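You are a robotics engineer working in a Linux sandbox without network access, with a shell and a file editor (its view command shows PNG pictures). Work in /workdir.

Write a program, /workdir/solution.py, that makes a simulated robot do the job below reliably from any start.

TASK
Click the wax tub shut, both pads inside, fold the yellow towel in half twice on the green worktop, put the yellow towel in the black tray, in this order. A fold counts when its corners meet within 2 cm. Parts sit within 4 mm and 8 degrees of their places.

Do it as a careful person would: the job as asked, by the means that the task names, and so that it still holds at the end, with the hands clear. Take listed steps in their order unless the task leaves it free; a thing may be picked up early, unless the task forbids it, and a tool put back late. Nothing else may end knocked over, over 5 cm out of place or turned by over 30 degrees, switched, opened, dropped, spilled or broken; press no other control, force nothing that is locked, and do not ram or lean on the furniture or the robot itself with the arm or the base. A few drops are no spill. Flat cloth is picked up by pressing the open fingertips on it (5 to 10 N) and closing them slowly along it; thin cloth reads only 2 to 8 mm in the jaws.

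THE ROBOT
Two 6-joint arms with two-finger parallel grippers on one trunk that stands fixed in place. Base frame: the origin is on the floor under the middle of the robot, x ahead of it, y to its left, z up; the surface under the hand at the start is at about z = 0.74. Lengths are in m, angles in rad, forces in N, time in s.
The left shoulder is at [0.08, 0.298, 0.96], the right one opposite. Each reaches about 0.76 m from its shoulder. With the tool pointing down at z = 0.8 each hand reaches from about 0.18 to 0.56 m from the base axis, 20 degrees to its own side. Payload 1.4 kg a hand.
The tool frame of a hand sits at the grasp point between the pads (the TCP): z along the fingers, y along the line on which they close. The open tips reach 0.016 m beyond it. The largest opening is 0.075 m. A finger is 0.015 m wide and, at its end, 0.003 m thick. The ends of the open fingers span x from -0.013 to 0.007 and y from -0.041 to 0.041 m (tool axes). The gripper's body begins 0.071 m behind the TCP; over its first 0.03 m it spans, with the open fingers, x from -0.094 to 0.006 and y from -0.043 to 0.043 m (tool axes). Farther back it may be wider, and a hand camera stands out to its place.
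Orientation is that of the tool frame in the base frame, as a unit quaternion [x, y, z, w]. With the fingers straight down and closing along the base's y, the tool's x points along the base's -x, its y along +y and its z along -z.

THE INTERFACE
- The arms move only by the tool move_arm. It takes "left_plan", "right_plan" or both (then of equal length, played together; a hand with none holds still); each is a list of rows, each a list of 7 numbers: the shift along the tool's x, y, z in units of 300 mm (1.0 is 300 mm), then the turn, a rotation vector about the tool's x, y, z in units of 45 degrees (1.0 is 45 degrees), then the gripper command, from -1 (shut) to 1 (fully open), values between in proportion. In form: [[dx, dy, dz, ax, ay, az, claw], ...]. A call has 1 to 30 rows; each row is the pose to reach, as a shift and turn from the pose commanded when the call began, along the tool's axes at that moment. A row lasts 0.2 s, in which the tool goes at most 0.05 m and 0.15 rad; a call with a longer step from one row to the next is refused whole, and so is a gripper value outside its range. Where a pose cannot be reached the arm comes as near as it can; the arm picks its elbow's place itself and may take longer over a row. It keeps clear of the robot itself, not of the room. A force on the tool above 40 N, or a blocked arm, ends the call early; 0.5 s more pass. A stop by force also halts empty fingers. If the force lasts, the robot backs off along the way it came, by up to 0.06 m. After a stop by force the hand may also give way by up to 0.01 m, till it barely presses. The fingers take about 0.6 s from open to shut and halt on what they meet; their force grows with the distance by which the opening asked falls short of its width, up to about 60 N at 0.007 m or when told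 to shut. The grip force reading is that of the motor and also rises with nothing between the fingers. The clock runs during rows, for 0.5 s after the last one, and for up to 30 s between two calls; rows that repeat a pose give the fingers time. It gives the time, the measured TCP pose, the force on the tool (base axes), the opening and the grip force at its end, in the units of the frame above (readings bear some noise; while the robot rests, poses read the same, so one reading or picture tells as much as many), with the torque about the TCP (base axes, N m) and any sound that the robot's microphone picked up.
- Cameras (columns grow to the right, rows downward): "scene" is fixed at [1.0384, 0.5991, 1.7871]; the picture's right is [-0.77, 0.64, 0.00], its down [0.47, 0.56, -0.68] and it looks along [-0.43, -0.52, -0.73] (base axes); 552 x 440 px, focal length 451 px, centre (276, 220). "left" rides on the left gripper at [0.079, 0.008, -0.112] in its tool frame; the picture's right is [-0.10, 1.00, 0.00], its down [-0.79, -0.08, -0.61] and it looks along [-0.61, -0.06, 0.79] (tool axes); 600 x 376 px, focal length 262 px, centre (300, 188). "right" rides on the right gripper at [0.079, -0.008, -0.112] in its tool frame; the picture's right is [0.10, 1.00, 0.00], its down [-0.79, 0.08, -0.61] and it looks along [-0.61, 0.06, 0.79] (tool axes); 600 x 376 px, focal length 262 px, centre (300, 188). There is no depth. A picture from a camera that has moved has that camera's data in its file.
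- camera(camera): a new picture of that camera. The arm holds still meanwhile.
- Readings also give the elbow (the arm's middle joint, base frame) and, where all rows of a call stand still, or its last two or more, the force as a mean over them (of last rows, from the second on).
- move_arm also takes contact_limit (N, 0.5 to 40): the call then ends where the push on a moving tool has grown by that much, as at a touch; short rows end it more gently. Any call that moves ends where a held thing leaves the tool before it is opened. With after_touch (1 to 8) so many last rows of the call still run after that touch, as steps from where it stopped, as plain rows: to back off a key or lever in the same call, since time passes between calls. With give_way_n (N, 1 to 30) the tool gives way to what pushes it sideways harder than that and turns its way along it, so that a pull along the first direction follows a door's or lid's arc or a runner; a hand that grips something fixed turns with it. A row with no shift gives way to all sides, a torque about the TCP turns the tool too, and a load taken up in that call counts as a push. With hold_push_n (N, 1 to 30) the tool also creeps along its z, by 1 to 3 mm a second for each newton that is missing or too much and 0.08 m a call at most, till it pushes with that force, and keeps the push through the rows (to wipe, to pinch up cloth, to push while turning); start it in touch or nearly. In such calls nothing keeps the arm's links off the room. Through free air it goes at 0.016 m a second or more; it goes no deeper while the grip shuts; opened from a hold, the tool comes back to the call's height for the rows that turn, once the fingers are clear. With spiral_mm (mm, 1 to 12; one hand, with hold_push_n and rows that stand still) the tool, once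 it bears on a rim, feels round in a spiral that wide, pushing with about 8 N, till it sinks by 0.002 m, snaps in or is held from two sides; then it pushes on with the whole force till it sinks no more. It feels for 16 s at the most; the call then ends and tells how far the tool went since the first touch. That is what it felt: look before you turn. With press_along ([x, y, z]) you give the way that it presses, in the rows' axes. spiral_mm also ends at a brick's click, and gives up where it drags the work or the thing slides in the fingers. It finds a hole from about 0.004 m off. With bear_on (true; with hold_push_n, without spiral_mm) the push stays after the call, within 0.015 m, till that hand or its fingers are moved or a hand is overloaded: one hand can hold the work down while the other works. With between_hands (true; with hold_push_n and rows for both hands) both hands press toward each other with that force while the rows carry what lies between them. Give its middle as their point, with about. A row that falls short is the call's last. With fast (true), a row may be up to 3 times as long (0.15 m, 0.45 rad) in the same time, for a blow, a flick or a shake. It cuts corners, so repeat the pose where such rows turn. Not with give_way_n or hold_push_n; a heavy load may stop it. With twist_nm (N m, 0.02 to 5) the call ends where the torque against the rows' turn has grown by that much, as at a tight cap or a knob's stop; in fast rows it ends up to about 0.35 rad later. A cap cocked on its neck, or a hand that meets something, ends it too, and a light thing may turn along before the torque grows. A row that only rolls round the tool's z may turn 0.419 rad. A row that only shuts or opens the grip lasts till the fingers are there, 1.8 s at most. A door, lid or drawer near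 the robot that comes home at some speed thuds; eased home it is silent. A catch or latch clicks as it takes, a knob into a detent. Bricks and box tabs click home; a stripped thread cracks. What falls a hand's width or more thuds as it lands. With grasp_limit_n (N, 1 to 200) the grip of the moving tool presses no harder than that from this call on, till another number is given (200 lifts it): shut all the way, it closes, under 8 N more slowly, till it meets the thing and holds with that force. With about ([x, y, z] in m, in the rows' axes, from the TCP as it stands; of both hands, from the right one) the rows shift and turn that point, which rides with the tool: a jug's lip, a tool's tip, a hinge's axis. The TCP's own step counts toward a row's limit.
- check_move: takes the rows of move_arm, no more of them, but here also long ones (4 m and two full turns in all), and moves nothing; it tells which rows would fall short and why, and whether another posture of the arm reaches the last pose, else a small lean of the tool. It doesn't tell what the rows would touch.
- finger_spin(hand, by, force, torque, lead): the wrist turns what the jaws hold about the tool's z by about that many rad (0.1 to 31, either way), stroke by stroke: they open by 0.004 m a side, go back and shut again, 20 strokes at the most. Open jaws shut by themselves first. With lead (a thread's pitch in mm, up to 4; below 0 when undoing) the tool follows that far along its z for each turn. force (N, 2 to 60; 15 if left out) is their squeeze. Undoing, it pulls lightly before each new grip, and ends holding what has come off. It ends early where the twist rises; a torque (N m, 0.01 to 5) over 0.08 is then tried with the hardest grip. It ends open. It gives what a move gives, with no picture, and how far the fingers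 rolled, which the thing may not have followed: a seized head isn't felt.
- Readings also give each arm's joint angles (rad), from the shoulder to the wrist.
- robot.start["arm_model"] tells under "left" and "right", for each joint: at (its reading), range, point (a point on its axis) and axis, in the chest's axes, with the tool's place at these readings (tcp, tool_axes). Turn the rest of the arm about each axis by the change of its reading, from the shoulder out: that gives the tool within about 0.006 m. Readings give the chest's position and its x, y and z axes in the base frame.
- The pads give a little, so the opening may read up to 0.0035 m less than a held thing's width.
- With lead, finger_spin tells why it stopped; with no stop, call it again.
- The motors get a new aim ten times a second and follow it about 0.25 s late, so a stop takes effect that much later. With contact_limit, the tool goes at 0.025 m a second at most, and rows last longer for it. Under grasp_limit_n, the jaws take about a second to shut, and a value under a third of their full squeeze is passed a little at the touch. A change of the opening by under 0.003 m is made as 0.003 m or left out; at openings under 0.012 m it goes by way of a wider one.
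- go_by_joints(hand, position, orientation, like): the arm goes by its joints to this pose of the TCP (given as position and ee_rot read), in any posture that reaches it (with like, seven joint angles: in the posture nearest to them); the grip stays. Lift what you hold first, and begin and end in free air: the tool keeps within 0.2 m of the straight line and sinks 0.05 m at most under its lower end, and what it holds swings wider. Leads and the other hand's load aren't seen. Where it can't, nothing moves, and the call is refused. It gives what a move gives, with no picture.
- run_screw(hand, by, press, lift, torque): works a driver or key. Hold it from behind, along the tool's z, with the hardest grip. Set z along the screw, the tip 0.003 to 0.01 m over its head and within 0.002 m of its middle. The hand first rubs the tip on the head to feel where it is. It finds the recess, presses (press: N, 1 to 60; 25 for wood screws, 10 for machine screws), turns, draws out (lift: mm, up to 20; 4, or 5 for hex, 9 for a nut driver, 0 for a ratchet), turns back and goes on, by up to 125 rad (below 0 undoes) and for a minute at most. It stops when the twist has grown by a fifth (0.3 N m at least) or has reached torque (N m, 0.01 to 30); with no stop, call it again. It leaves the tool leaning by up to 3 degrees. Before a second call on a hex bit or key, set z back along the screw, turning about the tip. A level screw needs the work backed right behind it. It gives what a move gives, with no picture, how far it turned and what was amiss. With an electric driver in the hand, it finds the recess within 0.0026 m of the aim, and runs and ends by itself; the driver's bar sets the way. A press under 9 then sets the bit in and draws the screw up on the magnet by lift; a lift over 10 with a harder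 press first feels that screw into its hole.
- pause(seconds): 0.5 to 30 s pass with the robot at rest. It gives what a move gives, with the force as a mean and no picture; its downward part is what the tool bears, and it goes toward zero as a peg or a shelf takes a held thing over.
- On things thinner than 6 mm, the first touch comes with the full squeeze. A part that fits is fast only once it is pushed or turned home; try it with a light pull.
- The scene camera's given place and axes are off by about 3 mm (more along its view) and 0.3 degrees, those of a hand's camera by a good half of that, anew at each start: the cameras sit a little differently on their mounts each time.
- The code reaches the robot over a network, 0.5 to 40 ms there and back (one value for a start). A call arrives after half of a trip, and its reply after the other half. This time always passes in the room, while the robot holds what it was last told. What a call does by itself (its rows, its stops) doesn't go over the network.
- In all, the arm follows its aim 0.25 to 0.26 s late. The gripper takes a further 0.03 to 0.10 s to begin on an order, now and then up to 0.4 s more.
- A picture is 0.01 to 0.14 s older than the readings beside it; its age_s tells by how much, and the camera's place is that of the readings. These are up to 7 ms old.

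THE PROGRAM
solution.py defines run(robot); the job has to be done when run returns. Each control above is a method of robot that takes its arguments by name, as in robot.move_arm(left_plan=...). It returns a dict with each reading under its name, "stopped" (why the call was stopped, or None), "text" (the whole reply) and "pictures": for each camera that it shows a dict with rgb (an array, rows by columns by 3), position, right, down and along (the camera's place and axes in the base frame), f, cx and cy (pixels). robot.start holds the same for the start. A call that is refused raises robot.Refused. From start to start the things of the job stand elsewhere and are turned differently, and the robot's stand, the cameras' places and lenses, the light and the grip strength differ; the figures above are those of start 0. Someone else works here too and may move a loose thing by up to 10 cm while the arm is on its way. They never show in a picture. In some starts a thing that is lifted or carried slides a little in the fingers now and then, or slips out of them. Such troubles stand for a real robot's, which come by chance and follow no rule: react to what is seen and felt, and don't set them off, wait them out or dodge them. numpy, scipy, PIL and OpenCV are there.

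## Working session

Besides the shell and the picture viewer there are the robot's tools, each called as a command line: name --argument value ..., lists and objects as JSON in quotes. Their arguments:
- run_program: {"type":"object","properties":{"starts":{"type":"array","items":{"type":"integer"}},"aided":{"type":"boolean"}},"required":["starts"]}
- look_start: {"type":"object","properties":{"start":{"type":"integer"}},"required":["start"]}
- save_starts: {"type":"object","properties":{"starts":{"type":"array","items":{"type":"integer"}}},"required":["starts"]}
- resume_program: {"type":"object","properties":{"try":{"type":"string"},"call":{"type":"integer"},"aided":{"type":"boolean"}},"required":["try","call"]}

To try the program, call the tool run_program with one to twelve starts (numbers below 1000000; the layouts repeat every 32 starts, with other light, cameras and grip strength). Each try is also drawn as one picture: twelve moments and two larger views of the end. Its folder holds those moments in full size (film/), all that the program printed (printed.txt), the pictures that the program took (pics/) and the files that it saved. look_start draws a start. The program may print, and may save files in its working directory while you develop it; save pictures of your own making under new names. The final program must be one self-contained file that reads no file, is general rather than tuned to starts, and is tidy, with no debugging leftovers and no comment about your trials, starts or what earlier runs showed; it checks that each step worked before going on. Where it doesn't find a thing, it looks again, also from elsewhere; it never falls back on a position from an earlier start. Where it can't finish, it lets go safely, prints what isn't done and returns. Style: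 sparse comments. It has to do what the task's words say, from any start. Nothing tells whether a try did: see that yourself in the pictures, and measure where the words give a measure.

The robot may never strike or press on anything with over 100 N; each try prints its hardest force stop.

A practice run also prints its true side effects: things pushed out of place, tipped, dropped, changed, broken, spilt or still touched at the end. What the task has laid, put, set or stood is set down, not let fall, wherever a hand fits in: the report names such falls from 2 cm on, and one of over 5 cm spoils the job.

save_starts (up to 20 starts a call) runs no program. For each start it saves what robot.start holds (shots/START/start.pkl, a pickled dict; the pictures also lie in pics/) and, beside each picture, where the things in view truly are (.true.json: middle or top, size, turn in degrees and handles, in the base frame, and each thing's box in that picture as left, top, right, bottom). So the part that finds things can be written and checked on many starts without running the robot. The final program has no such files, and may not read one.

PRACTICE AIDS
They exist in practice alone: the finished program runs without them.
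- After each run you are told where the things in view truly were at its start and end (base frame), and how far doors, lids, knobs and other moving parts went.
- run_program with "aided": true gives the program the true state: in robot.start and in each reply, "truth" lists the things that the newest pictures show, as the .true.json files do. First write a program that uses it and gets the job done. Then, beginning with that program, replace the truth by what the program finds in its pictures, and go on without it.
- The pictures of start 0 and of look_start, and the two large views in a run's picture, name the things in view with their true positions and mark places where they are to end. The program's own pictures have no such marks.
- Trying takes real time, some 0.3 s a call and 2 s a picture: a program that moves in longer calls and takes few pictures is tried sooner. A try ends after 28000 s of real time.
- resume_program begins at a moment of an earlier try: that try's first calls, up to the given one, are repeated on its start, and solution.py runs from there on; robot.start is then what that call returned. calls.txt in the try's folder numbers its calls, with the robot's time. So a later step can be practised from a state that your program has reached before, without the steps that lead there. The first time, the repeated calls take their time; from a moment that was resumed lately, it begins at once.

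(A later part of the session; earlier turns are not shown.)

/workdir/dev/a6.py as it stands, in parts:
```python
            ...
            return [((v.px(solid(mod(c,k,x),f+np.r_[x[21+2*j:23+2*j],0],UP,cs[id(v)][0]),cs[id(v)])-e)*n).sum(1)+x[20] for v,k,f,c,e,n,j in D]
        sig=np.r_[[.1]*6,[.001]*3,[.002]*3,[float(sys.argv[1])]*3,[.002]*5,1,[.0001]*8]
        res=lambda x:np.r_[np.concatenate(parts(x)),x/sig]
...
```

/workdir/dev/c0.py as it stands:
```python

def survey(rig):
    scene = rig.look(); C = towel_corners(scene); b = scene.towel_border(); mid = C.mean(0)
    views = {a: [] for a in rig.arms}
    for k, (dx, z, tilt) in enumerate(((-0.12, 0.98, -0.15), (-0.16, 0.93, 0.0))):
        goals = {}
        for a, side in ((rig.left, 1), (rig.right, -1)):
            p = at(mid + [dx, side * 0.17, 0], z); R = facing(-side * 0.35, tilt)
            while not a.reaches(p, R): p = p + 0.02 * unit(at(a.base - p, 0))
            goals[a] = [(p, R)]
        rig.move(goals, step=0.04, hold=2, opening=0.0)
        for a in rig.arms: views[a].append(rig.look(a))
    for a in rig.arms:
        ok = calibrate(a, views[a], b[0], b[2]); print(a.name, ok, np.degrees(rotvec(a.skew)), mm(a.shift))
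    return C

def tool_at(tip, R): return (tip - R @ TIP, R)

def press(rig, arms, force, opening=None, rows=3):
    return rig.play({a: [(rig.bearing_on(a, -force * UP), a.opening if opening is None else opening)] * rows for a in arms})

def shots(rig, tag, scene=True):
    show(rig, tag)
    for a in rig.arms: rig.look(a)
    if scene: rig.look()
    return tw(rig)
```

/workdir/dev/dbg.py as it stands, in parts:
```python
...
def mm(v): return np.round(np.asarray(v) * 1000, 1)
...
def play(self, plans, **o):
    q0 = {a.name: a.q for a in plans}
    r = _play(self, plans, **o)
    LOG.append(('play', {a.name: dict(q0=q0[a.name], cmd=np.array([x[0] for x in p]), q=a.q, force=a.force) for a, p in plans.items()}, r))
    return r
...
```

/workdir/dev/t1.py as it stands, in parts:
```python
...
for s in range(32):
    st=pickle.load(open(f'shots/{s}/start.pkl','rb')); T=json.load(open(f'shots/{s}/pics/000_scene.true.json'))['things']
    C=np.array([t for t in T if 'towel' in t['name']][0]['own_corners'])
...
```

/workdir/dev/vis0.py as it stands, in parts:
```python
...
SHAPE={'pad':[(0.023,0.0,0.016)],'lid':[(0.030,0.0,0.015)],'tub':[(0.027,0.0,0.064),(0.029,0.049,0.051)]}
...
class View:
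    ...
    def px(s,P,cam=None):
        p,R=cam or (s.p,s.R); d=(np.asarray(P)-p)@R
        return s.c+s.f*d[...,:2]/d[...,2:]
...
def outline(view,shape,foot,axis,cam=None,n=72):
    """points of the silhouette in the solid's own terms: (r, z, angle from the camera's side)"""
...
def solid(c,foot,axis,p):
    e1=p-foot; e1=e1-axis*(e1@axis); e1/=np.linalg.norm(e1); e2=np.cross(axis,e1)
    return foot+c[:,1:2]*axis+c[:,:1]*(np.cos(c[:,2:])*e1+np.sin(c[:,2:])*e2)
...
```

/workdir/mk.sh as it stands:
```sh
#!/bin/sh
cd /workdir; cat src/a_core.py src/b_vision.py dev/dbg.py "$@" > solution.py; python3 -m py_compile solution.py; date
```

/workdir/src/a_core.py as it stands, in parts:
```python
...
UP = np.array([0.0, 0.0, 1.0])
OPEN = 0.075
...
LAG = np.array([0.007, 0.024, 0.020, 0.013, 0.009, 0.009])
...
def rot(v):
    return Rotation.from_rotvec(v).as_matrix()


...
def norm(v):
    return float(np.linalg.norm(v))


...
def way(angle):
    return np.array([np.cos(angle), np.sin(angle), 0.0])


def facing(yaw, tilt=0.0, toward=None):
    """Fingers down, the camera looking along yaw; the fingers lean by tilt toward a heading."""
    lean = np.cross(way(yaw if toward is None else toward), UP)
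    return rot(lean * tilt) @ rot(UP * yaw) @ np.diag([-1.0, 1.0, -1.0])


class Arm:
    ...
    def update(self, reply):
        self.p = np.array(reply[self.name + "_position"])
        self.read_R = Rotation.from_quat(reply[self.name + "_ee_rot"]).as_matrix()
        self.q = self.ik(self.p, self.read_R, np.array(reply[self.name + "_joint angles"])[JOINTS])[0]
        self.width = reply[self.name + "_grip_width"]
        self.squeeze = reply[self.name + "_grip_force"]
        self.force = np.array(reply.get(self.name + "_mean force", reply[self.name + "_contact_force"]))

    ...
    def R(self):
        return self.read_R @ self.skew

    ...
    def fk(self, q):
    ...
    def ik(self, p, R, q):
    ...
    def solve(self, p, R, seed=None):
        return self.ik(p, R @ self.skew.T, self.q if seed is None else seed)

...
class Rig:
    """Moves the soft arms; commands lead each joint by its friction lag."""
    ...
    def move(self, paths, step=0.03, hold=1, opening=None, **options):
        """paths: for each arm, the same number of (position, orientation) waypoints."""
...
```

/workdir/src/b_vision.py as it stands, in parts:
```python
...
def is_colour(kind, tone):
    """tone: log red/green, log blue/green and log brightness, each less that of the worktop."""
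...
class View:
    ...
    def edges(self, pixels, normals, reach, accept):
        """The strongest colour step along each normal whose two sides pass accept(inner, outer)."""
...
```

View /workdir/dev/v.png

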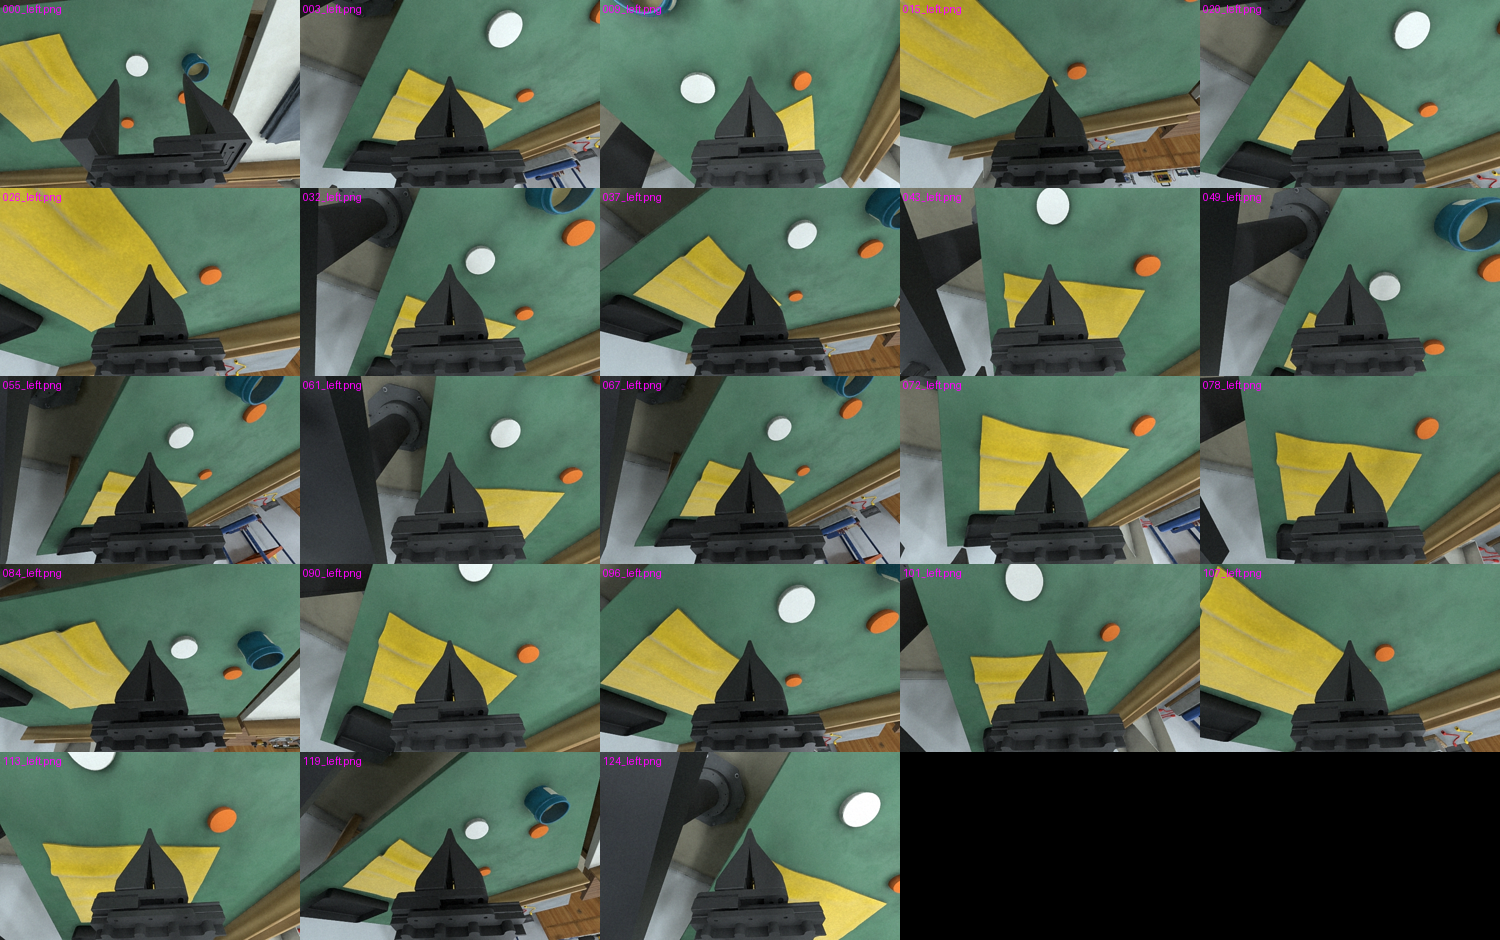

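```bash
cd /workdir && cat > dev/a7.py <<'EOF'
import pickle,sys,json; sys.path.insert(0,'dev')
exec(open('src/a_core.py').read()); exec(open('src/b_vision.py').read())
import vis0
from vis0 import outline,solid,edges,SHAPE
np.set_printoptions(precision=2,suppress=True,linewidth=220)
KN={'wax tub':'tub','wax pad':'pad','tub lid':'lid'}
out={}
for s in (2,9,30):
    L=pickle.load(open(f'runs/007_start{s}/log.pkl','rb')); st=pickle.load(open(f'shots/{s}/start.pkl','rb'))
    arm=Arm('left',st)
    T=json.load(open(f'shots/{s}/pics/000_scene.true.json'))['things']
    objs=[(KN[t['name']],np.r_[t['centre'][:2],0.74]) for t in T if t['name'] in KN]
    V=[]; m=None
    for i,l in enumerate(L):
        if l[0]=='move': m=l[1]
        if l[0]=='play': pl=l[1]['left']
        if l[0]!='pic' or l[1]!='left': continue
        v=vis0.View(l[2]); arm.update(m); v.q=arm.q; v.p0,v.A0,v.J=arm.fk(v.q); v.dir=np.sign(pl['cmd'][-1]-v.q); v.tr=l[4]; V.append(v)
    print([ [t['centre'] for t in v.tr if t['name'] in KN] for v in (V[0],V[-1])])
    def cam(v,x,extra=None):
        g=v.J[2]-v.J[2].mean()*0
        dq=x[:6]+x[29:35]*g+x[35:41]*v.dir
        p,A,_=arm.fk(v.q+dq); W=A@v.A0.T
        return p+W@(v.p-v.p0)+A@x[6:9]+x[12:15], W@v.R@rot(x[9:12])
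    # coarse
    B=[]
    for v in V:
        for kind in ('pad','lid'):
            n,lab,stt,cen=cv2.connectedComponentsWithStats(vis0.is_colour(kind,v.F).astype(np.uint8))
            for k,f in objs:
                if k!=kind or (f-v.p)@v.R[:,2]<.08: continue
                u=v.px(f+UP*.008); c=[cen[j] for j in range(1,n) if stt[j,4]>150 and norm(cen[j]-u)<45]
                if len(c)==1: B.append((v,f+UP*.008,c[0]))
    x=np.zeros(41)
    def r0(y):
        x[:6]=y; return np.r_[np.concatenate([v.px(f,cam(v,x))-c for v,f,c in B]),y/.05]
    x[:6]=least_squares(r0,np.zeros(6),loss='cauchy',f_scale=3).x
    print(s,'coarse',np.degrees(x[:6]))
    def mod(c,k,x):
        c=c.copy(); fl=c[:,0]>0.028
        if k=='tub': c[fl,0]+=x[18]; c[fl,1]+=x[19]; c[~fl,0]+=x[17]
        else: c[:,0]+=x[15 if k=='pad' else 16]
        return c
    def parts(x):
        cs={id(v):cam(v,x) for v in V}
        return [((v.px(solid(mod(c,k,x),f+np.r_[x[21+2*j:23+2*j],0],UP,cs[id(v)][0]),cs[id(v)])-e)*n).sum(1)+x[20] for v,k,f,c,e,n,j in D]
    def fit(x,base,grav,back,reach):
        sig=np.r_[[.1]*6,[.002]*3,[.003]*3,[base]*3,[.002]*5,1,[.0004]*8,[grav]*6,[back]*6]
        res=lambda x:np.r_[np.concatenate(parts(x)),x/sig]
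        return least_squares(res,x,loss='soft_l1',f_scale=reach/8,x_scale=sig,max_nfev=12).x
    for it,reach in enumerate((12,6,3)):
        D=[]
        for v in V:
            cm=cam(v,x)
            for j,(k,f) in enumerate(objs):
                if (f-v.p)@v.R[:,2]<0.08: continue
                c,n=outline(v,SHAPE[k],f,UP,cm,n=36)
                P=solid(mod(c,k,x),f,UP,cm[0]); e,g=edges(v,k,v.px(P,cm),n,reach)
                if g.sum()>8: D.append((v,k,f,c[g],e[g],n[g],j))
        x=fit(x,.01,.05,.005,reach)
    for base,grav,back in ((1e-6,1e-6,1e-6),(.01,1e-6,1e-6),(1e-6,.05,1e-6),(1e-6,1e-6,.005),(1e-6,.05,.005),(.01,.05,.005)):
        y=x.copy(); y[12:15]*=base>1e-5; y[29:35]*=grav>1e-5; y[35:41]*=back>1e-5
        y=fit(y,base,grav,back,3); R=np.concatenate(parts(y))
        print(' med %.2f p90 %.2f'%(np.median(np.abs(R)),np.percentile(np.abs(R),90)),'dq',np.degrees(y[:6]),'cam',y[6:9]*1000,np.degrees(y[9:12]),'base',y[12:15]*1000,'\n      grav',y[29:35]*1000,'back',y[35:41]*1000,'shape',y[15:20]*1000,round(y[20],2))
EOF
time python3 dev/a7.py
```

```text
[[[0.426, 0.425, 0.772], [0.539, 0.415, 0.748], [0.638, 0.208, 0.748], [0.418, 0.275, 0.747]], [[0.426, 0.425, 0.772], [0.539, 0.415, 0.748], [0.638, 0.208, 0.748], [0.418, 0.275, 0.747]]]
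2 coarse [-0.28  0.13  0.16  1.73  1.35  1.77]
 med 1.37 p90 3.26 dq [ 0.5  -0.49  0.33  2.32  1.55  1.98] cam [-2.08  0.53 -5.58] [ 1.23  0.22 -0.11] base [ 0. -0. -0.] 
      grav [ 0.  0. -0. -0.  0. -0.] back [-0. -0.  0. -0. -0. -0.] shape [ 1.03  0.82  1.87  2.42 -1.38] -0.73
 med 0.67 p90 1.95 dq [ 0.11 -0.33  1.44  2.81  1.13  1.68] cam [ 5.33 -7.35 -7.27] [-0.12  1.44  0.11] base [19.77 -3.81 -0.3 ] 
      grav [ 0.  0.  0.  0.  0. -0.] back [-0. -0. -0. -0. -0. -0.] shape [ 1.22  1.1   1.58  1.89 -0.06] -1.19
 med 1.03 p90 3.09 dq [ 0.27  3.35 -2.59  3.57  1.31  2.12] cam [ 3.51 -2.51 -3.97] [-0.03  0.77  0.33] base [ 0. -0.  0.] 
      grav [   0.     87.67  -29.43  -82.6    35.31 -155.31] back [-0. -0. -0. -0. -0. -0.] shape [ 1.08  0.93  1.69  1.69 -0.14] -0.88
 med 0.86 p90 2.65 dq [0.33 0.44 0.26 1.47 1.73 1.96] cam [ 0.87  2.65 -5.61] [ 0.31  0.12 -0.25] base [ 0. -0. -0.] 
      grav [-0.  0. -0. -0.  0. -0.] back [-4.65 -3.81 -0.67 -0.5  -2.73 -5.72] shape [ 0.48  0.21  0.81  1.17 -0.39] -0.51
 med 0.59 p90 1.75 dq [ 0.02  3.18 -2.77  2.97  1.35  1.88] cam [ 4.87  0.2  -4.42] [-0.39  0.48  0.05] base [ 0. -0.  0.] 
      grav [ -0.    69.08 -65.97 -15.98 -35.26 -89.89] back [-4.2  -2.48 -0.4  -0.87 -1.29 -7.07] shape [ 0.72  0.7   0.5   1.11 -0.28] -0.76
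 med 0.31 p90 0.92 dq [0.29 0.3  0.43 3.23 1.34 2.19] cam [ 5.77 -1.33 -5.47] [-0.57  0.52  0.11] base [15.33 -1.38 -1.49] 
      grav [  0.     3.63  10.22 -45.05   6.82 -96.36] back [-3.23 -2.22 -0.46 -0.34 -1.56 -2.39] shape [ 0.63  0.65  0.79  1.17 -0.46] -0.9
[[[0.337, 0.311, 0.772], [0.194, 0.422, 0.748], [0.479, 0.297, 0.748], [0.306, 0.437, 0.747]], [[0.337, 0.311, 0.772], [0.194, 0.422, 0.748], [0.479, 0.297, 0.748], [0.306, 0.437, 0.747]]]
9 coarse [-0.48 -4.81  5.95 -2.13  0.35  0.02]
 med 1.47 p90 4.60 dq [-0.43 -1.29  1.33  1.36 -0.71 -0.1 ] cam [-2.01  6.33 -2.49] [ 0.68  0.16 -0.53] base [ 0. -0.  0.] 
      grav [-0.  0. -0. -0.  0. -0.] back [-0. -0.  0. -0. -0.  0.] shape [ 0.76 -2.24  1.27  1.79 -2.  ] -0.48
 med 0.74 p90 2.08 dq [-0.82 -1.46  1.73  3.28 -0.29  0.21] cam [ 0.42 -0.48 -2.55] [0.06 0.54 0.19] base [22.01 -5.31 -2.43] 
      grav [-0.  0. -0. -0.  0.  0.] back [-0. -0.  0. -0. -0.  0.] shape [1.02 0.74 1.01 1.5  0.18] -1.0
 med 1.42 p90 4.47 dq [-0.75  2.86 -0.43  2.55 -0.71 -0.08] cam [-0.72  1.6  -4.25] [ 0.29  0.64 -0.08] base [ 0. -0.  0.] 
      grav [ -0.   132.16  27.47 -91.34  -2.25 -22.26] back [-0.  0. -0. -0. -0.  0.] shape [ 1.43 -2.03  1.64  2.12 -0.98] -0.84
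 med 1.61 p90 4.75 dq [-0.71  0.67 -1.06  2.48 -0.5   0.11] cam [-1.65 -1.31  0.84] [0.55 0.8  0.08] base [0. 0. 0.] 
      grav [ 0.  0. -0. -0. -0. -0.] back [-8.14 -1.44  0.21 -3.11 -1.12 -1.29] shape [1.19 0.8  1.71 1.87 0.52] -1.15
 med 1.30 p90 3.96 dq [-0.75  2.9  -2.    2.85 -0.42  0.01] cam [-1.38 -2.    0.35] [0.57 0.74 0.04] base [0. 0. 0.] 
      grav [ -0.    99.24 -17.24 -60.98 -42.99 -18.32] back [-8.87 -1.25 -1.48 -2.93 -0.97 -1.08] shape [1.21 0.43 1.75 1.96 0.39] -1.22
 med 0.45 p90 1.35 dq [-0.47 -0.46  0.62  3.49 -0.2   0.14] cam [-1.64 -2.87  1.14] [0.53 0.78 0.09] base [18.76 -1.95  1.01] 
      grav [  0.     2.25  -8.16 -39.65 -50.81 -16.86] back [-3.55 -0.9  -0.45 -1.97 -1.82 -2.51] shape [1.05 1.15 1.19 1.64 0.58] -1.27
[[[0.39, 0.443, 0.772], [0.443, 0.243, 0.748], [0.509, 0.465, 0.748], [0.354, 0.268, 0.747]], [[0.39, 0.443, 0.772], [0.443, 0.243, 0.748], [0.509, 0.465, 0.748], [0.354, 0.268, 0.747]]]
30 coarse [-0.69 -0.89  1.05  0.65 -0.35 -1.04]
 med 1.83 p90 4.65 dq [ 0.62  0.28  0.13  1.44  0.64 -0.48] cam [-3.16  1.93 -2.2 ] [ 0.47  0.07 -0.04] base [ 0.  0. -0.] 
      grav [ 0.  0. -0. -0.  0. -0.] back [-0. -0.  0. -0. -0.  0.] shape [ 0.05  0.41 -0.15  1.14  0.57] -0.27
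 med 0.59 p90 1.59 dq [ 0.02 -0.34  1.01  3.22  0.28 -0.93] cam [-1.45 -0.9  -5.67] [-0.07  0.23  0.14] base [18.45 -2.94 -4.36] 
      grav [ 0. -0. -0. -0. -0. -0.] back [-0. -0.  0. -0. -0. -0.] shape [0.51 0.76 0.56 1.15 0.37] -0.9
 med 1.43 p90 4.25 dq [ 0.55  4.58 -3.3   3.23  0.77 -0.49] cam [-0.8  -0.54 -1.45] [0.21 0.12 0.05] base [ 0.  0. -0.] 
      grav [   0.    130.93  -49.44  -57.89  -49.49 -174.13] back [-0. -0.  0. -0. -0. -0.] shape [0.19 0.74 0.5  1.23 0.39] -0.64
 med 1.26 p90 3.24 dq [-0.08  1.79 -1.13  1.87  0.03 -0.92] cam [-0.66  0.51 -2.49] [0.11 0.19 0.08] base [ 0.  0. -0.] 
      grav [ 0.  0. -0. -0.  0.  0.] back [-7.42 -4.9   1.06 -0.13 -2.09 -2.01] shape [0.39 0.82 0.21 1.   0.26] -0.83
 med 1.16 p90 3.37 dq [-0.11  2.55 -1.34  1.7   0.2  -0.86] cam [-0.21 -0.65 -2.71] [0.09 0.16 0.08] base [ 0.  0. -0.] 
      grav [  -0.     38.14   -9.75  -33.41  -85.17 -172.15] back [-6.3  -3.04  0.27 -0.35 -1.85 -1.74] shape [0.54 0.78 0.39 1.09 0.25] -0.88
 med 0.35 p90 0.99 dq [-0.22  0.43  0.39  3.04  0.24 -1.02] cam [-0.4  -1.12 -3.02] [0.06 0.16 0.09] base [15.23 -3.01 -1.89] 
      grav [   0.     16.51    2.09  -28.4   -90.01 -172.43] back [-3.34 -1.58 -0.56 -0.87 -1.7  -1.37] shape [0.49 0.7  0.5  1.1  0.24] -0.94
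real	0m50.433s
user	1m11.465s
sys	0m0.436s
```

```bash
cd /workdir && python3 - <<'EOF'
import re
s=open('dev/a7.py').read()
i=s.index("    for base,grav,back in")
s=s[:i]+'''    y=fit(x,.03,1e-6,.005,3); R=np.concatenate(parts(y))
    print(' med %.2f p90 %.2f'%(np.median(np.abs(R)),np.percentile(np.abs(R),90)),'dq',np.degrees(y[:6]),'cam',y[6:9]*1000,np.degrees(y[9:12]),'base',y[12:15]*1000,'\\n      grav',y[29:35]*1000,'back',y[35:41]*1000,'shape',y[15:20]*1000,round(y[20],2))
    arm.update(st); q0=arm.q
    def err(q): return (arm.fk(q+y[:6])[0]+y[12:15]-arm.fk(q)[0])*1000
    print('   start',err(q0), q0)
    for r in (.2,.3,.4,.48):
        print('   r',r,[err(arm.solve(arm.base+way(a)*r+UP*.78,facing(a),np.array([a,.7,1.4,.8,1.57,0]))[0]) for a in (-.6,0,.6)])
    out[s]=(objs,[(v.q,v.dir,v.p,v.R,v.f,v.c) for v in V],[(V.index(v),k,f,c,e,n,j) for v,k,f,c,e,n,j in D],y)
pickle.dump(out,open('dev/a7.pkl','wb'))
'''
s=s.replace("[.002]*3,[.003]*3","[.001]*3,[.002]*3").replace("fit(x,.01,.05,.005,reach)","fit(x,.03,1e-6,.005,reach)")
open('dev/a7.py','w').write(s)
EOF
python3 dev/a7.py | grep -v '^\[\['; python3 -c "
import pickle
st=pickle.load(open('/workdir/shots/2/start.pkl','rb'))
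import pprint; pprint.pprint(st['arm_model']['left'],width=200)"
```

```text
2 coarse [-0.28  0.13  0.16  1.73  1.35  1.77]
 med 0.31 p90 0.93 dq [0.23 0.12 0.49 3.04 1.43 2.42] cam [ 4.96 -0.79 -8.56] [-0.45  0.29  0.23] base [15.63 -1.89 -4.34] 
      grav [-0. -0. -0. -0.  0. -0.] back [-3.32 -2.18 -0.4  -0.42 -1.49 -2.3 ] shape [ 0.61  0.62  0.74  1.12 -0.54] -0.89
   start [ 0.79 -1.2  -3.89] [-0.03  0.25  1.59  1.3   1.57 -0.05]
   r 0.2 [array([ 2.7 ,  8.82, -2.86]), array([-1.09, -0.35, -2.86]), array([  0.96, -10.05,  -2.86])]
   r 0.3 [array([ 2.68,  8.36, -3.32]), array([-0.84, -0.75, -3.32]), array([  1.39, -10.25,  -3.32])]
   r 0.4 [array([ 2.83,  7.77, -3.84]), array([-0.39, -1.15, -3.84]), array([  1.99, -10.32,  -3.84])]
   r 0.48 [array([ 3.32,  7.04, -4.24]), array([ 0.42, -1.47, -4.24]), array([  2.84, -10.13,  -4.24])]
9 coarse [-0.48 -4.81  5.95 -2.13  0.35  0.02]
 med 0.43 p90 1.27 dq [-0.37  0.21  0.38  3.64 -0.44  0.27] cam [-1.13 -2.87 -2.47] [0.24 0.75 0.2 ] base [19.62 -0.2  -0.53] 
      grav [-0.  0. -0. -0.  0. -0.] back [-3.68 -1.09 -0.01 -1.32 -1.61 -1.94] shape [0.88 1.33 1.11 1.56 0.97] -1.19
   start [ 3.21 -0.93  0.65] [-0.04  0.    1.7   1.43  1.58 -0.04]
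   r 0.2 [array([ 4.03, 10.1 ,  1.52]), array([ 0.93, -0.5 ,  1.52]), array([  4.37, -11.  ,   1.52])]
   r 0.3 [array([ 4.55, 10.54,  0.95]), array([1.12, 0.15, 0.95]), array([  4.16, -10.36,   0.95])]
   r 0.4 [array([ 5.21, 10.88,  0.35]), array([1.47, 0.8 , 0.35]), array([ 4.08, -9.62,  0.35])]
   r 0.48 [array([ 6.03, 10.95, -0.12]), array([ 2.11,  1.33, -0.12]), array([ 4.31, -8.83, -0.12])]
30 coarse [-0.69 -0.89  1.05  0.65 -0.35 -1.04]
 med 0.38 p90 1.05 dq [-0.22  0.13  0.47  3.15  0.23 -1.01] cam [-0.8  -0.75 -4.39] [-0.13  0.18  0.12] base [16.04 -3.3  -4.03] 
      grav [ 0.  0.  0.  0. -0. -0.] back [-3.31 -1.81 -0.38 -0.65 -1.66 -1.67] shape [ 0.45  0.64  0.49  1.06 -0.13] -0.95
   start [ 0.76 -2.55 -3.4 ] [-0.1   0.06  1.81  1.27  1.57 -0.12]
   r 0.2 [array([ 3.14,  8.12, -2.43]), array([-1.05, -1.16, -2.43]), array([  0.72, -11.18,  -2.43])]
   r 0.3 [array([ 3.55,  8.3 , -2.91]), array([-0.82, -0.78, -2.91]), array([  0.7 , -10.74,  -2.91])]
   r 0.4 [array([ 4.12,  8.37, -3.44]), array([-0.39, -0.4 , -3.44]), array([  0.84, -10.18,  -3.44])]
   r 0.48 [array([ 4.93,  8.19, -3.85]), array([ 0.39, -0.09, -3.85]), array([ 1.31, -9.49, -3.85])]
{'at': [-0.03211, 0.24592, 0.0, 1.58825, 1.30219, 1.57115, -0.05079],
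 'axis': [[0.0, 0.0, -1.0], [-0.0322, 0.9995, 0.0], [0.0, 0.0, 0.0], [-0.0322, 0.9995, 0.0], [-0.0322, 0.9995, 0.0], [0.9995, 0.0322, 0.0051], [-0.0051, -0.0005, 1.0]],
 'point': [[0.06, 0.3, -0.0409], [0.08, 0.3006, 0.0], [0.08, 0.3006, 0.0], [0.1442, 0.3027, 0.2561], [0.3963, 0.3108, 0.2502], [0.4361, 0.3121, 0.1764], [0.3968, 0.3108, 0.1409]],
 'range': [[-2.58309, 3.01942], [-1.53589, 2.05949], [0.0, 0.0], [0.03491, 3.05433], [-1.53589, 1.53589], [0.03491, 3.10669], [-2.05949, 2.05949]],
 'slides': [False, False, False, False, False, False, False],
 'tcp': [0.3535, 0.3117, 0.0097],
 'tool_axes': [[-0.9998, 0.0186, -0.0051], [0.0185, 0.9998, 0.0006], [0.0051, 0.0005, -1.0]]}
```

```bash
cd /workdir && cat > dev/a8.py <<'EOF'
import pickle,sys,json
exec(open('src/a_core.py').read())
np.set_printoptions(precision=1,suppress=True,linewidth=220)
rows=[]
for s in (2,9,30):
    L=pickle.load(open(f'runs/007_start{s}/log.pkl','rb')); st=pickle.load(open(f'shots/{s}/start.pkl','rb'))
    for name in ('left','right'):
        arm=Arm(name,st); D=[]
        for l in L:
            if l[0]=='play' and l[2] is None:
                d=l[1][name]; p,R,J=arm.fk(d['q']); D.append((d['cmd'][-1]-d['q'],d['q']-d['q0'],np.hypot(*(p-arm.base)[:2]),len(d['cmd']),d['cmd'][-1]-d['cmd'][max(-3,-len(d['cmd']))],J[2]))
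        print(s,name)
        for j in range(6):
            for big in (1,0):
                sel=[d for d in D if (d[3]>2)==big and abs(d[1][j])>0.003 and (not big or d[4][j]*d[1][j]>0 and abs(d[4][j])>.004)]
                e=np.array([d[0][j] for d in sel]); sg=np.sign([d[1][j] for d in sel]); r=np.array([d[2] for d in sel])-.4
                A=np.c_[sg,sg*r*10,1+0*r,r*10]; c=np.linalg.lstsq(A,e,rcond=None)[0]
                print('   j',j,'big' if big else 'sml',len(sel),c*1000,'res %.1f'%(np.std(e-A@c)*1000),end='')
            print()
EOF
python3 dev/a8.py
```

```text
2 left
   j 0 big 0 [0. 0. 0. 0.] res nan   j 0 sml 35 [ 5.9 -1.6  1.   0.9] res 3.4
   j 1 big 0 [0. 0. 0. 0.] res nan   j 1 sml 42 [24.   4.8 -2.7  0.4] res 4.2
   j 2 big 0 [0. 0. 0. 0.] res nan   j 2 sml 41 [18.   2.9 -2.3 -0.6] res 8.1
   j 3 big 0 [0. 0. 0. 0.] res nan   j 3 sml 36 [12.5  1.  -1.3 -3.4] res 6.4
   j 4 big 0 [0. 0. 0. 0.] res nan   j 4 sml 11 [ 6.5 -1.3  2.5  1.7] res 2.9
   j 5 big 0 [0. 0. 0. 0.] res nan   j 5 sml 31 [ 9.  -0.5 -0.9  1.1] res 3.9
2 right
   j 0 big 0 [0. 0. 0. 0.] res nan   j 0 sml 36 [7.  0.2 0.7 0.8] res 2.8
   j 1 big 0 [0. 0. 0. 0.] res nan   j 1 sml 41 [20.3  4.5 -4.4 -0.9] res 3.9
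   j 2 big 0 [0. 0. 0. 0.] res nan   j 2 sml 42 [16.5 -0.6 -0.3  0.7] res 4.7
   j 3 big 0 [0. 0. 0. 0.] res nan   j 3 sml 37 [13.4  0.  -1.5 -0. ] res 4.3
   j 4 big 0 [0. 0. 0. 0.] res nan   j 4 sml 10 [7.5 0.1 0.6 1.4] res 2.0
   j 5 big 0 [0. 0. 0. 0.] res nan   j 5 sml 33 [10.2  0.2 -0.7 -0.4] res 3.4
9 left
   j 0 big 0 [0. 0. 0. 0.] res nan   j 0 sml 32 [ 6.5 -0.4  0.9 -0.4] res 3.4
   j 1 big 0 [0. 0. 0. 0.] res nan   j 1 sml 42 [21.8  3.5 -1.   0.7] res 7.9
   j 2 big 0 [0. 0. 0. 0.] res nan   j 2 sml 40 [17.   1.6 -4.  -0.3] res 6.8
   j 3 big 0 [0. 0. 0. 0.] res nan   j 3 sml 42 [11.2  0.5  9.6  6.2] res 24.1
   j 4 big 0 [0. 0. 0. 0.] res nan   j 4 sml 13 [ 6.3 -0.1  0.6 -0.7] res 1.9
   j 5 big 0 [0. 0. 0. 0.] res nan   j 5 sml 26 [10.2 -0.8  0.8 -0.1] res 3.2
9 right
   j 0 big 0 [0. 0. 0. 0.] res nan   j 0 sml 38 [ 7.4  0.5 -0.1  0.1] res 2.1
   j 1 big 0 [0. 0. 0. 0.] res nan   j 1 sml 36 [20.8  4.4 -1.6 -0.2] res 3.2
   j 2 big 0 [0. 0. 0. 0.] res nan   j 2 sml 38 [15.1  0.5 -5.2 -0.3] res 3.8
   j 3 big 0 [0. 0. 0. 0.] res nan   j 3 sml 37 [12.   0.3  1.4  0.1] res 4.0
   j 4 big 0 [0. 0. 0. 0.] res nan   j 4 sml 10 [ 8.5  2.4 -1.7  1.7] res 3.3
   j 5 big 0 [0. 0. 0. 0.] res nan   j 5 sml 38 [8.6 0.3 0.7 1.1] res 2.5
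30 left
   j 0 big 0 [0. 0. 0. 0.] res nan   j 0 sml 37 [ 6.8 -1.2  2.5  0.2] res 3.3
   j 1 big 0 [0. 0. 0. 0.] res nan   j 1 sml 37 [23.4  6.4 -0.4 -0.8] res 7.9
   j 2 big 0 [0. 0. 0. 0.] res nan   j 2 sml 39 [15.3  0.5 -4.8  0.2] res 6.0
   j 3 big 0 [0. 0. 0. 0.] res nan   j 3 sml 36 [12.2  0.4  2.8  1.2] res 3.5
   j 4 big 0 [0. 0. 0. 0.] res nan   j 4 sml 15 [ 8.8  0.   1.2 -0.1] res 1.8
   j 5 big 0 [0. 0. 0. 0.] res nan   j 5 sml 35 [12.3  0.4  1.9  1.1] res 5.4
30 right
   j 0 big 0 [0. 0. 0. 0.] res nan   j 0 sml 41 [ 4.7  0.2  0.1 -0. ] res 3.5
   j 1 big 0 [0. 0. 0. 0.] res nan   j 1 sml 32 [22.4  7.7  0.3 -1.2] res 7.0
   j 2 big 0 [0. 0. 0. 0.] res nan   j 2 sml 37 [18.   2.3 -4.   1.9] res 9.6
   j 3 big 0 [0. 0. 0. 0.] res nan   j 3 sml 37 [13.5 -0.9  1.5 -0.3] res 6.9
   j 4 big 0 [0. 0. 0. 0.] res nan   j 4 sml 9 [ 7.   0.5 -1.4 -0.8] res 1.7
   j 5 big 0 [0. 0. 0. 0.] res nan   j 5 sml 33 [11.8  1.8 -1.4 -0.3] res 7.5
numpy/_core/_methods.py:222: RuntimeWarning: Degrees of freedom <= 0 for slice
  ret = _var(a, axis=axis, dtype=dtype, out=out, ddof=ddof,
numpy/_core/_methods.py:180: RuntimeWarning: invalid value encountered in divide
  arrmean = um.true_divide(arrmean, div, out=arrmean,
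numpy/_core/_methods.py:214: RuntimeWarning: invalid value encountered in scalar divide
  ret = ret.dtype.type(ret / rcount)
```

```bash
cd /workdir && cat > dev/e6.py <<'EOF'
def run(robot):
    rig = Rig(robot); a = rig.left
    rig.move({a: [(np.array([0.45, 0.3, 0.88]), facing(0))]}, hold=2)
    q0 = a.q.copy(); cmd = q0.copy()
    def go(c, rows=1, tag=''):
        rig.play({a: [(c, OPEN)] * rows})
        print('%5.1f' % rig.reply['clock'], tag, 'cmd', mm(c - q0), 'q', mm(a.q - q0), 'lag', mm(c - a.q), a.force)
    go(q0)
    for k in range(1, 16): go(q0 + LAG * k / 8)
    for k in range(3): go(q0 + LAG * 15 / 8, 10, 'hold')
    for k in range(14, -16, -2): go(q0 + LAG * k / 8)
    for k in range(2): go(q0 - LAG * 14 / 8, 10, 'hold')
    for k in range(6):
        go(a.q + (LAG + 0.004) * (-1) ** k, 2, 'flip')
    for k in range(6):
        go(a.q + (LAG + 0.004) * (-1) ** k, 1, 'flip1')
        go(a.ik(*a.sent, a.q)[0], 2, '   same')
EOF
./mk.sh dev/c0.py dev/e6.py
```

```text
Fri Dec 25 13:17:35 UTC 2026
```

run_program --starts '[2]' --aided true

```text
start 2: the program ran to its end; ended at 53 s after 55 calls; force stops 0; side effects: none; picture: runs/008_start2/film.png
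truly, at the start (base frame, m): wax tub middle [0.426, 0.425, 0.772], turned 135.0 degrees; wax pad middle [0.539, 0.415, 0.748], turned 43.0 degrees; wax pad middle [0.638, 0.208, 0.748], turned -52.0 degrees; tub lid middle [0.418, 0.275, 0.747], turned 55.0 degrees; yellow towel middle [0.516, -0.048, 0.744], its own corners [[0.322, 0.102, 0.744], [0.357, -0.24, 0.743], [0.712, -0.206, 0.745], [0.673, 0.147, 0.744]], 98% lying open; green worktop top [0.602, -0.05, 0.74], turned -90.0 degrees; black tray top [0.46, -0.4, 0.744], turned -90.0 degrees
truly, at the end (base frame, m): wax tub middle [0.426, 0.425, 0.772], turned 135.0 degrees; wax pad middle [0.539, 0.415, 0.748], turned 43.0 degrees; wax pad middle [0.638, 0.208, 0.748], turned -52.0 degrees; tub lid middle [0.418, 0.275, 0.747], turned 55.0 degrees; yellow towel middle [0.516, -0.048, 0.744], its own corners [[0.322, 0.102, 0.744], [0.357, -0.24, 0.743], [0.712, -0.206, 0.745], [0.673, 0.147, 0.744]], 98% lying open; green worktop top [0.602, -0.05, 0.74], turned -90.0 degrees; black tray top [0.46, -0.4, 0.744], turned -90.0 degrees
.7  1.3]
 39.5 flip cmd [-11.2 -36.3 -29.3 -25.3 -15.1 -19.2] q [ -7.2 -11.7  -7.4 -16.9  -8.3  -9. ] lag [ -4.  -24.6 -22.   -8.4  -6.8 -10.1] [-0.6 -1.6 -2. ]
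 40.4 flip cmd [ 3.8 16.3 16.6  0.1  4.7  4. ] q [-0.4 -6.8 12.7 -9.9 -2.  -6.4] lag [ 4.2 23.1  3.9 10.   6.7 10.4] [0.4 0.6 2. ]
 41.3 flip cmd [-11.4 -34.8 -11.3 -26.9 -15.  -19.4] q [ -6.5 -11.8   4.5 -14.7  -6.2  -8.4] lag [ -4.9 -23.  -15.8 -12.3  -8.8 -11. ] [-0.6 -0.1 -1.5]
 42.2 flip cmd [ 4.5 16.2 28.5  2.3  6.8  4.6] q [-0.6 -8.  18.6 -6.6 -2.  -2.6] lag [ 5.1 24.2  9.9  8.9  8.8  7.2] [0.2 0.1 1.1]
 43.2 flip cmd [-11.6 -36.   -5.4 -23.6 -15.  -15.6] q [ -7.8 -12.1   7.4  -9.3  -8.1  -5.8] lag [ -3.7 -24.  -12.8 -14.3  -6.9  -9.8] [-0.5 -0.3 -1.6]
 44.0 flip1 cmd [ 3.2 15.9 31.4  7.7  4.9  7.2] q [-1.8 -7.6 14.6  1.  -4.  -3.8] lag [ 4.9 23.5 16.8  6.7  8.9 11. ] [-0.1  0.3  0.5]
 44.9    same cmd [ 3.2 15.9 31.4  7.7  4.9  7.2] q [-0.5 -5.2 16.   5.2 -2.   1.5] lag [ 3.7 21.1 15.4  2.5  6.9  5.8] [-1.1   0.44  1.01]
 45.6 flip1 cmd [-11.5 -33.2  -8.  -11.8 -15.  -11.5] q [ -7.2  -6.3 -18.2   8.5  -6.1  -1.1] lag [ -4.3 -26.8  10.2 -20.4  -8.9 -10.4] [-1.9  0.9 -1.2]
 46.6    same cmd [-11.5 -33.2  -8.  -11.8 -15.  -11.5] q [ -6.5  -8.1 -23.4   3.6  -6.1  -2.4] lag [ -5.  -25.   15.4 -15.4  -8.9  -9.1] [-0.21 -0.34 -0.74]
 47.3 flip1 cmd [ 4.5 19.9  0.6 20.6  6.9 10.6] q [ -1.   -3.5 -20.6  12.2  -2.    1.1] lag [ 5.4 23.4 21.2  8.4  8.9  9.5] [0.8 0.1 1.1]
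 48.2    same cmd [ 4.5 19.9  0.6 20.6  6.9 10.6] q [ -0.4  -1.3 -14.7  11.9   0.    1.6] lag [ 4.9 21.1 15.2  8.6  6.9  9. ] [0.01 0.63 1.2 ]
 49.0 flip1 cmd [-11.4 -29.3 -38.7  -5.1 -13.  -11.4] q [ -7.9  -3.8 -29.   12.9  -6.1  -1.8] lag [ -3.6 -25.5  -9.6 -17.9  -6.9  -9.6] [-0.8 -0.2 -2.3]
 49.9    same cmd [-11.4 -29.3 -38.7  -5.1 -13.  -11.4] q [ -9.1  -5.1 -31.   10.1  -8.2  -2.9] lag [ -2.4 -24.2  -7.7 -15.2  -4.8  -8.5] [-1.14 -0.35 -1.52]
 50.6 flip1 cmd [ 1.9 22.9 -7.  27.1  4.8 10.1] q [ -2.6  -0.4 -30.3  18.7  -4.   -0.6] lag [ 4.6 23.3 23.3  8.4  8.9 10.6] [-0.4  0.6  0.1]
 51.5    same cmd [ 1.9 22.9 -7.  27.1  4.8 10.1] q [ -1.3   1.5 -25.3  21.9   0.    2.7] lag [ 3.2 21.4 18.3  5.3  4.8  7.4] [0.07 0.46 1.26]
 52.4 flip1 cmd [-12.3 -26.5 -49.3   4.9 -13.  -10.3] q [ -8.2  -2.  -47.7  21.7  -4.1  -2.1] lag [ -4.1 -24.6  -1.6 -16.8  -8.8  -8.2] [-0.2 -1.3 -1.3]
 53.4    same cmd [-12.3 -26.5 -49.3   4.9 -13.  -10.3] q [ -8.5  -2.4 -47.7  20.1  -6.2  -4.4] lag [ -3.8 -24.1  -1.7 -15.2  -6.8  -5.9] [ 1.37 -0.19 -0.82]
```

```bash
cd /workdir && head -42 runs/008_start2/printed.txt
```

```text
  2.7  cmd [0. 0. 0. 0. 0. 0.] q [-0.9 -0.7 -0.4  1.1 -0.  -0.9] lag [ 0.9  0.7  0.4 -1.1  0.   0.9] [-2.2  0.5 -0.8]
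  3.4  cmd [0.9 3.  2.5 1.6 1.1 1.1] q [-1.8  0.5 -2.2  3.6 -0.  -1.8] lag [ 2.7  2.5  4.7 -2.   1.1  3. ] [-1.7  0.2  0.5]
  4.1  cmd [1.8 6.  5.  3.2 2.3 2.2] q [-1.1 -0.2 -0.8  1.1 -0.  -1.1] lag [2.9 6.2 5.8 2.2 2.3 3.4] [0.9 0.  0.1]
  4.8  cmd [2.6 9.  7.5 4.9 3.4 3.4] q [-0.7  1.3 -1.1  3.8 -0.  -0.7] lag [3.3 7.7 8.6 1.1 3.4 4.1] [2.1 0.1 1.7]
  5.6  cmd [ 3.5 12.  10.   6.5  4.5  4.5] q [0.3 1.4 2.2 4.3 2.  0.3] lag [ 3.2 10.6  7.8  2.2  2.5  4.2] [0.1 0.6 0.5]
  6.3  cmd [ 4.4 15.  12.5  8.1  5.6  5.6] q [-0.9  2.9  1.   6.1 -0.  -0.9] lag [ 5.3 12.1 11.5  2.   5.6  6.5] [0.5 0.8 2. ]
  7.0  cmd [ 5.2 18.  15.   9.7  6.8  6.7] q [-0.5  2.2  3.   4.8 -0.  -0.5] lag [ 5.7 15.8 12.   4.9  6.8  7.2] [-0.8  0.6  1. ]
  7.7  cmd [ 6.1 21.  17.5 11.4  7.9  7.9] q [-0.   1.5  5.3  5.2 -0.  -0. ] lag [ 6.1 19.5 12.2  6.2  7.9  7.9] [-1.   0.5  1.1]
  8.4  cmd [ 7. 24. 20. 13.  9.  9.] q [ 0.2  3.2  8.4  8.4 -0.   0.2] lag [ 6.8 20.8 11.6  4.6  9.   8.8] [0.8 0.2 1.8]
  9.2  cmd [ 7.9 27.  22.5 14.6 10.1 10.1] q [ 0.2  5.8  9.3  9.  -0.   0.2] lag [ 7.7 21.2 13.2  5.7 10.1  9.9] [-0.8  0.2  0.6]
  9.9  cmd [ 8.8 30.  25.  16.3 11.2 11.2] q [ 0.7 15.5 10.2 14.2 -0.1  0.7] lag [ 8.1 14.5 14.8  2.  11.3 10.6] [-1.8  1.8  0.9]
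 10.6  cmd [ 9.6 33.  27.5 17.9 12.4 12.4] q [ 1.3 15.8 11.4 14.8 -0.  -0.7] lag [ 8.3 17.2 16.1  3.1 12.4 13. ] [0.9 0.1 1.4]
 11.3  cmd [10.5 36.  30.  19.5 13.5 13.5] q [ 0.8 17.1 14.5 16.3  3.8  6.9] lag [ 9.7 18.9 15.5  3.2  9.7  6.6] [-0.1  1.4  0.6]
 12.1  cmd [11.4 39.  32.5 21.1 14.6 14.6] q [ 2.3 15.6 22.9 15.5  5.7  8.4] lag [ 9.1 23.4  9.6  5.6  8.9  6.2] [-0.9  0.1  0.8]
 12.8  cmd [12.2 42.  35.  22.8 15.7 15.8] q [ 5.1 16.7 21.9 15.5  7.5 11.3] lag [ 7.1 25.3 13.1  7.3  8.2  4.4] [0.  1.3 0.2]
 13.5  cmd [13.1 45.  37.5 24.4 16.9 16.9] q [ 5.3 25.7 20.4 18.   7.4 11.5] lag [ 7.8 19.3 17.1  6.3  9.4  5.3] [0.6 0.7 1.4]
 16.1 hold cmd [13.1 45.  37.5 24.4 16.9 16.9] q [ 5.8 24.7 23.2 16.1  7.5 10. ] lag [ 7.3 20.3 14.3  8.2  9.4  6.9] [0.35 0.36 1.19]
 18.6 hold cmd [13.1 45.  37.5 24.4 16.9 16.9] q [ 6.2 23.9 26.5 13.6  7.5 10.5] lag [ 6.9 21.1 11.  10.8  9.4  6.4] [0.14 0.44 1.3 ]
 21.1 hold cmd [13.1 45.  37.5 24.4 16.9 16.9] q [ 6.5 25.5 25.2 15.4  7.4 10.7] lag [ 6.7 19.5 12.3  9.   9.4  6.2] [0.01 0.29 1.17]
 21.8  cmd [12.2 42.  35.  22.8 15.7 15.8] q [ 6.5 25.9 23.8 20.4  7.4 10.7] lag [ 5.8 16.1 11.2  2.4  8.4  5. ] [-2.   0.3  0.6]
 22.6  cmd [10.5 36.  30.  19.5 13.5 13.5] q [ 7.  26.3 22.8 21.   9.4 11.3] lag [ 3.5  9.7  7.2 -1.5  4.1  2.2] [-1.2  0.2  0.7]
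 23.5  cmd [ 8.8 30.  25.  16.3 11.2 11.2] q [ 5.8 25.7 23.4 21.   7.4 10. ] lag [ 3.   4.3  1.6 -4.8  3.8  1.2] [-3.8  0.4 -0.3]
 24.2  cmd [ 7. 24. 20. 13.  9.  9.] q [ 3.9 24.1 24.1 20.   7.5 10.2] lag [ 3.1 -0.1 -4.1 -7.   1.5 -1.2] [-2.9  0.4 -0.5]
 24.9  cmd [ 5.2 18.  15.   9.7  6.8  6.7] q [ 4.2 21.7 24.6 17.7  7.5 10.4] lag [ 1.1 -3.7 -9.6 -8.  -0.8 -3.7] [-3.7  0.9 -1.2]
 25.6  cmd [ 3.5 12.  10.   6.5  4.5  4.5] q [ 3.5 23.8 18.9 19.3  7.6  9.7] lag [  0.  -11.8  -8.9 -12.8  -3.1  -5.2] [-0.1 -0.7 -1.2]
 26.4  cmd [1.8 6.  5.  3.2 2.3 2.2] q [ 3.5 22.3 19.4 16.4  7.6  9.7] lag [ -1.7 -16.3 -14.4 -13.1  -5.4  -7.4] [-1.6  0.1 -2.3]
 27.1  cmd [0. 0. 0. 0. 0. 0.] q [ 1.6 22.5 13.2 16.3  5.8  5.7] lag [ -1.6 -22.5 -13.2 -16.3  -5.8  -5.7] [-1.7  0.5 -0.6]
 27.8  cmd [-1.8 -6.  -5.  -3.2 -2.3 -2.2] q [ 0.9 21.5  9.8  8.7  5.8  7. ] lag [ -2.7 -27.5 -14.8 -11.9  -8.1  -9.3] [-0.3  0.3 -2.4]
 28.7  cmd [ -3.5 -12.  -10.   -6.5  -4.5  -4.5] q [ 0.9 19.2 -2.1  6.9  3.9  6.9] lag [ -4.4 -31.2  -7.9 -13.4  -8.4 -11.4] [ 1.8 -0.1 -1.8]
 29.5  cmd [ -5.2 -18.  -15.   -9.7  -6.8  -6.7] q [ 0.9 14.1 -3.8  3.8  4.   4.9] lag [ -6.1 -32.1 -11.2 -13.5 -10.7 -11.6] [ 1.2 -0.3 -1.1]
 30.2  cmd [ -7. -24. -20. -13.  -9.  -9.] q [ 0.8  2.9 -6.  -0.9  2.   0.8] lag [ -7.8 -26.9 -14.  -12.1 -11.   -9.8] [ 0.7 -1.   0.1]
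 30.9  cmd [ -8.8 -30.  -25.  -16.3 -11.2 -11.2] q [ -0.3  -0.1 -12.6  -3.3  -2.   -0.3] lag [ -8.5 -29.9 -12.4 -12.9  -9.3 -11. ] [ 0.  -0.9 -2.1]
 31.6  cmd [-10.5 -36.  -30.  -19.5 -13.5 -13.5] q [ -0.1  -0.9 -19.7  -1.4  -2.   -0. ] lag [-10.4 -35.1 -10.3 -18.1 -11.5 -13.5] [-0.4 -0.7 -1.7]
 32.6  cmd [-12.2 -42.  -35.  -22.8 -15.7 -15.8] q [ -4.2 -10.5 -20.4  -9.1  -4.1  -2.1] lag [ -8.1 -31.5 -14.6 -13.6 -11.6 -13.6] [ 0.3 -0.8 -0.8]
 35.1 hold cmd [-12.2 -42.  -35.  -22.8 -15.7 -15.8] q [ -6.5 -11.5 -24.2 -10.2  -8.4 -10.3] lag [ -5.7 -30.5 -10.8 -12.6  -7.4  -5.4] [ 1.05 -0.59 -1.28]
 37.6 hold cmd [-12.2 -42.  -35.  -22.8 -15.7 -15.8] q [ -6.9 -13.1 -23.5 -11.4  -8.4  -8.7] lag [ -5.3 -28.9 -11.5 -11.4  -7.4  -7. ] [ 0.9  -0.35 -1.26]
 38.6 flip cmd [ 4.1 14.9  0.5  5.6  4.6  4.3] q [-0.2 -8.3 -5.3 -8.3 -2.1 -6.2] lag [ 4.2 23.3  5.8 14.   6.7 10.4] [-0.5  0.7  1.3]
 39.5 flip cmd [-11.2 -36.3 -29.3 -25.3 -15.1 -19.2] q [ -7.2 -11.7  -7.4 -16.9  -8.3  -9. ] lag [ -4.  -24.6 -22.   -8.4  -6.8 -10.1] [-0.6 -1.6 -2. ]
 40.4 flip cmd [ 3.8 16.3 16.6  0.1  4.7  4. ] q [-0.4 -6.8 12.7 -9.9 -2.  -6.4] lag [ 4.2 23.1  3.9 10.   6.7 10.4] [0.4 0.6 2. ]
 41.3 flip cmd [-11.4 -34.8 -11.3 -26.9 -15.  -19.4] q [ -6.5 -11.8   4.5 -14.7  -6.2  -8.4] lag [ -4.9 -23.  -15.8 -12.3  -8.8 -11. ] [-0.6 -0.1 -1.5]
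 42.2 flip cmd [ 4.5 16.2 28.5  2.3  6.8  4.6] q [-0.6 -8.  18.6 -6.6 -2.  -2.6] lag [ 5.1 24.2  9.9  8.9  8.8  7.2] [0.2 0.1 1.1]
 43.2 flip cmd [-11.6 -36.   -5.4 -23.6 -15.  -15.6] q [ -7.8 -12.1   7.4  -9.3  -8.1  -5.8] lag [ -3.7 -24.  -12.8 -14.3  -6.9  -9.8] [-0.5 -0.3 -1.6]
```

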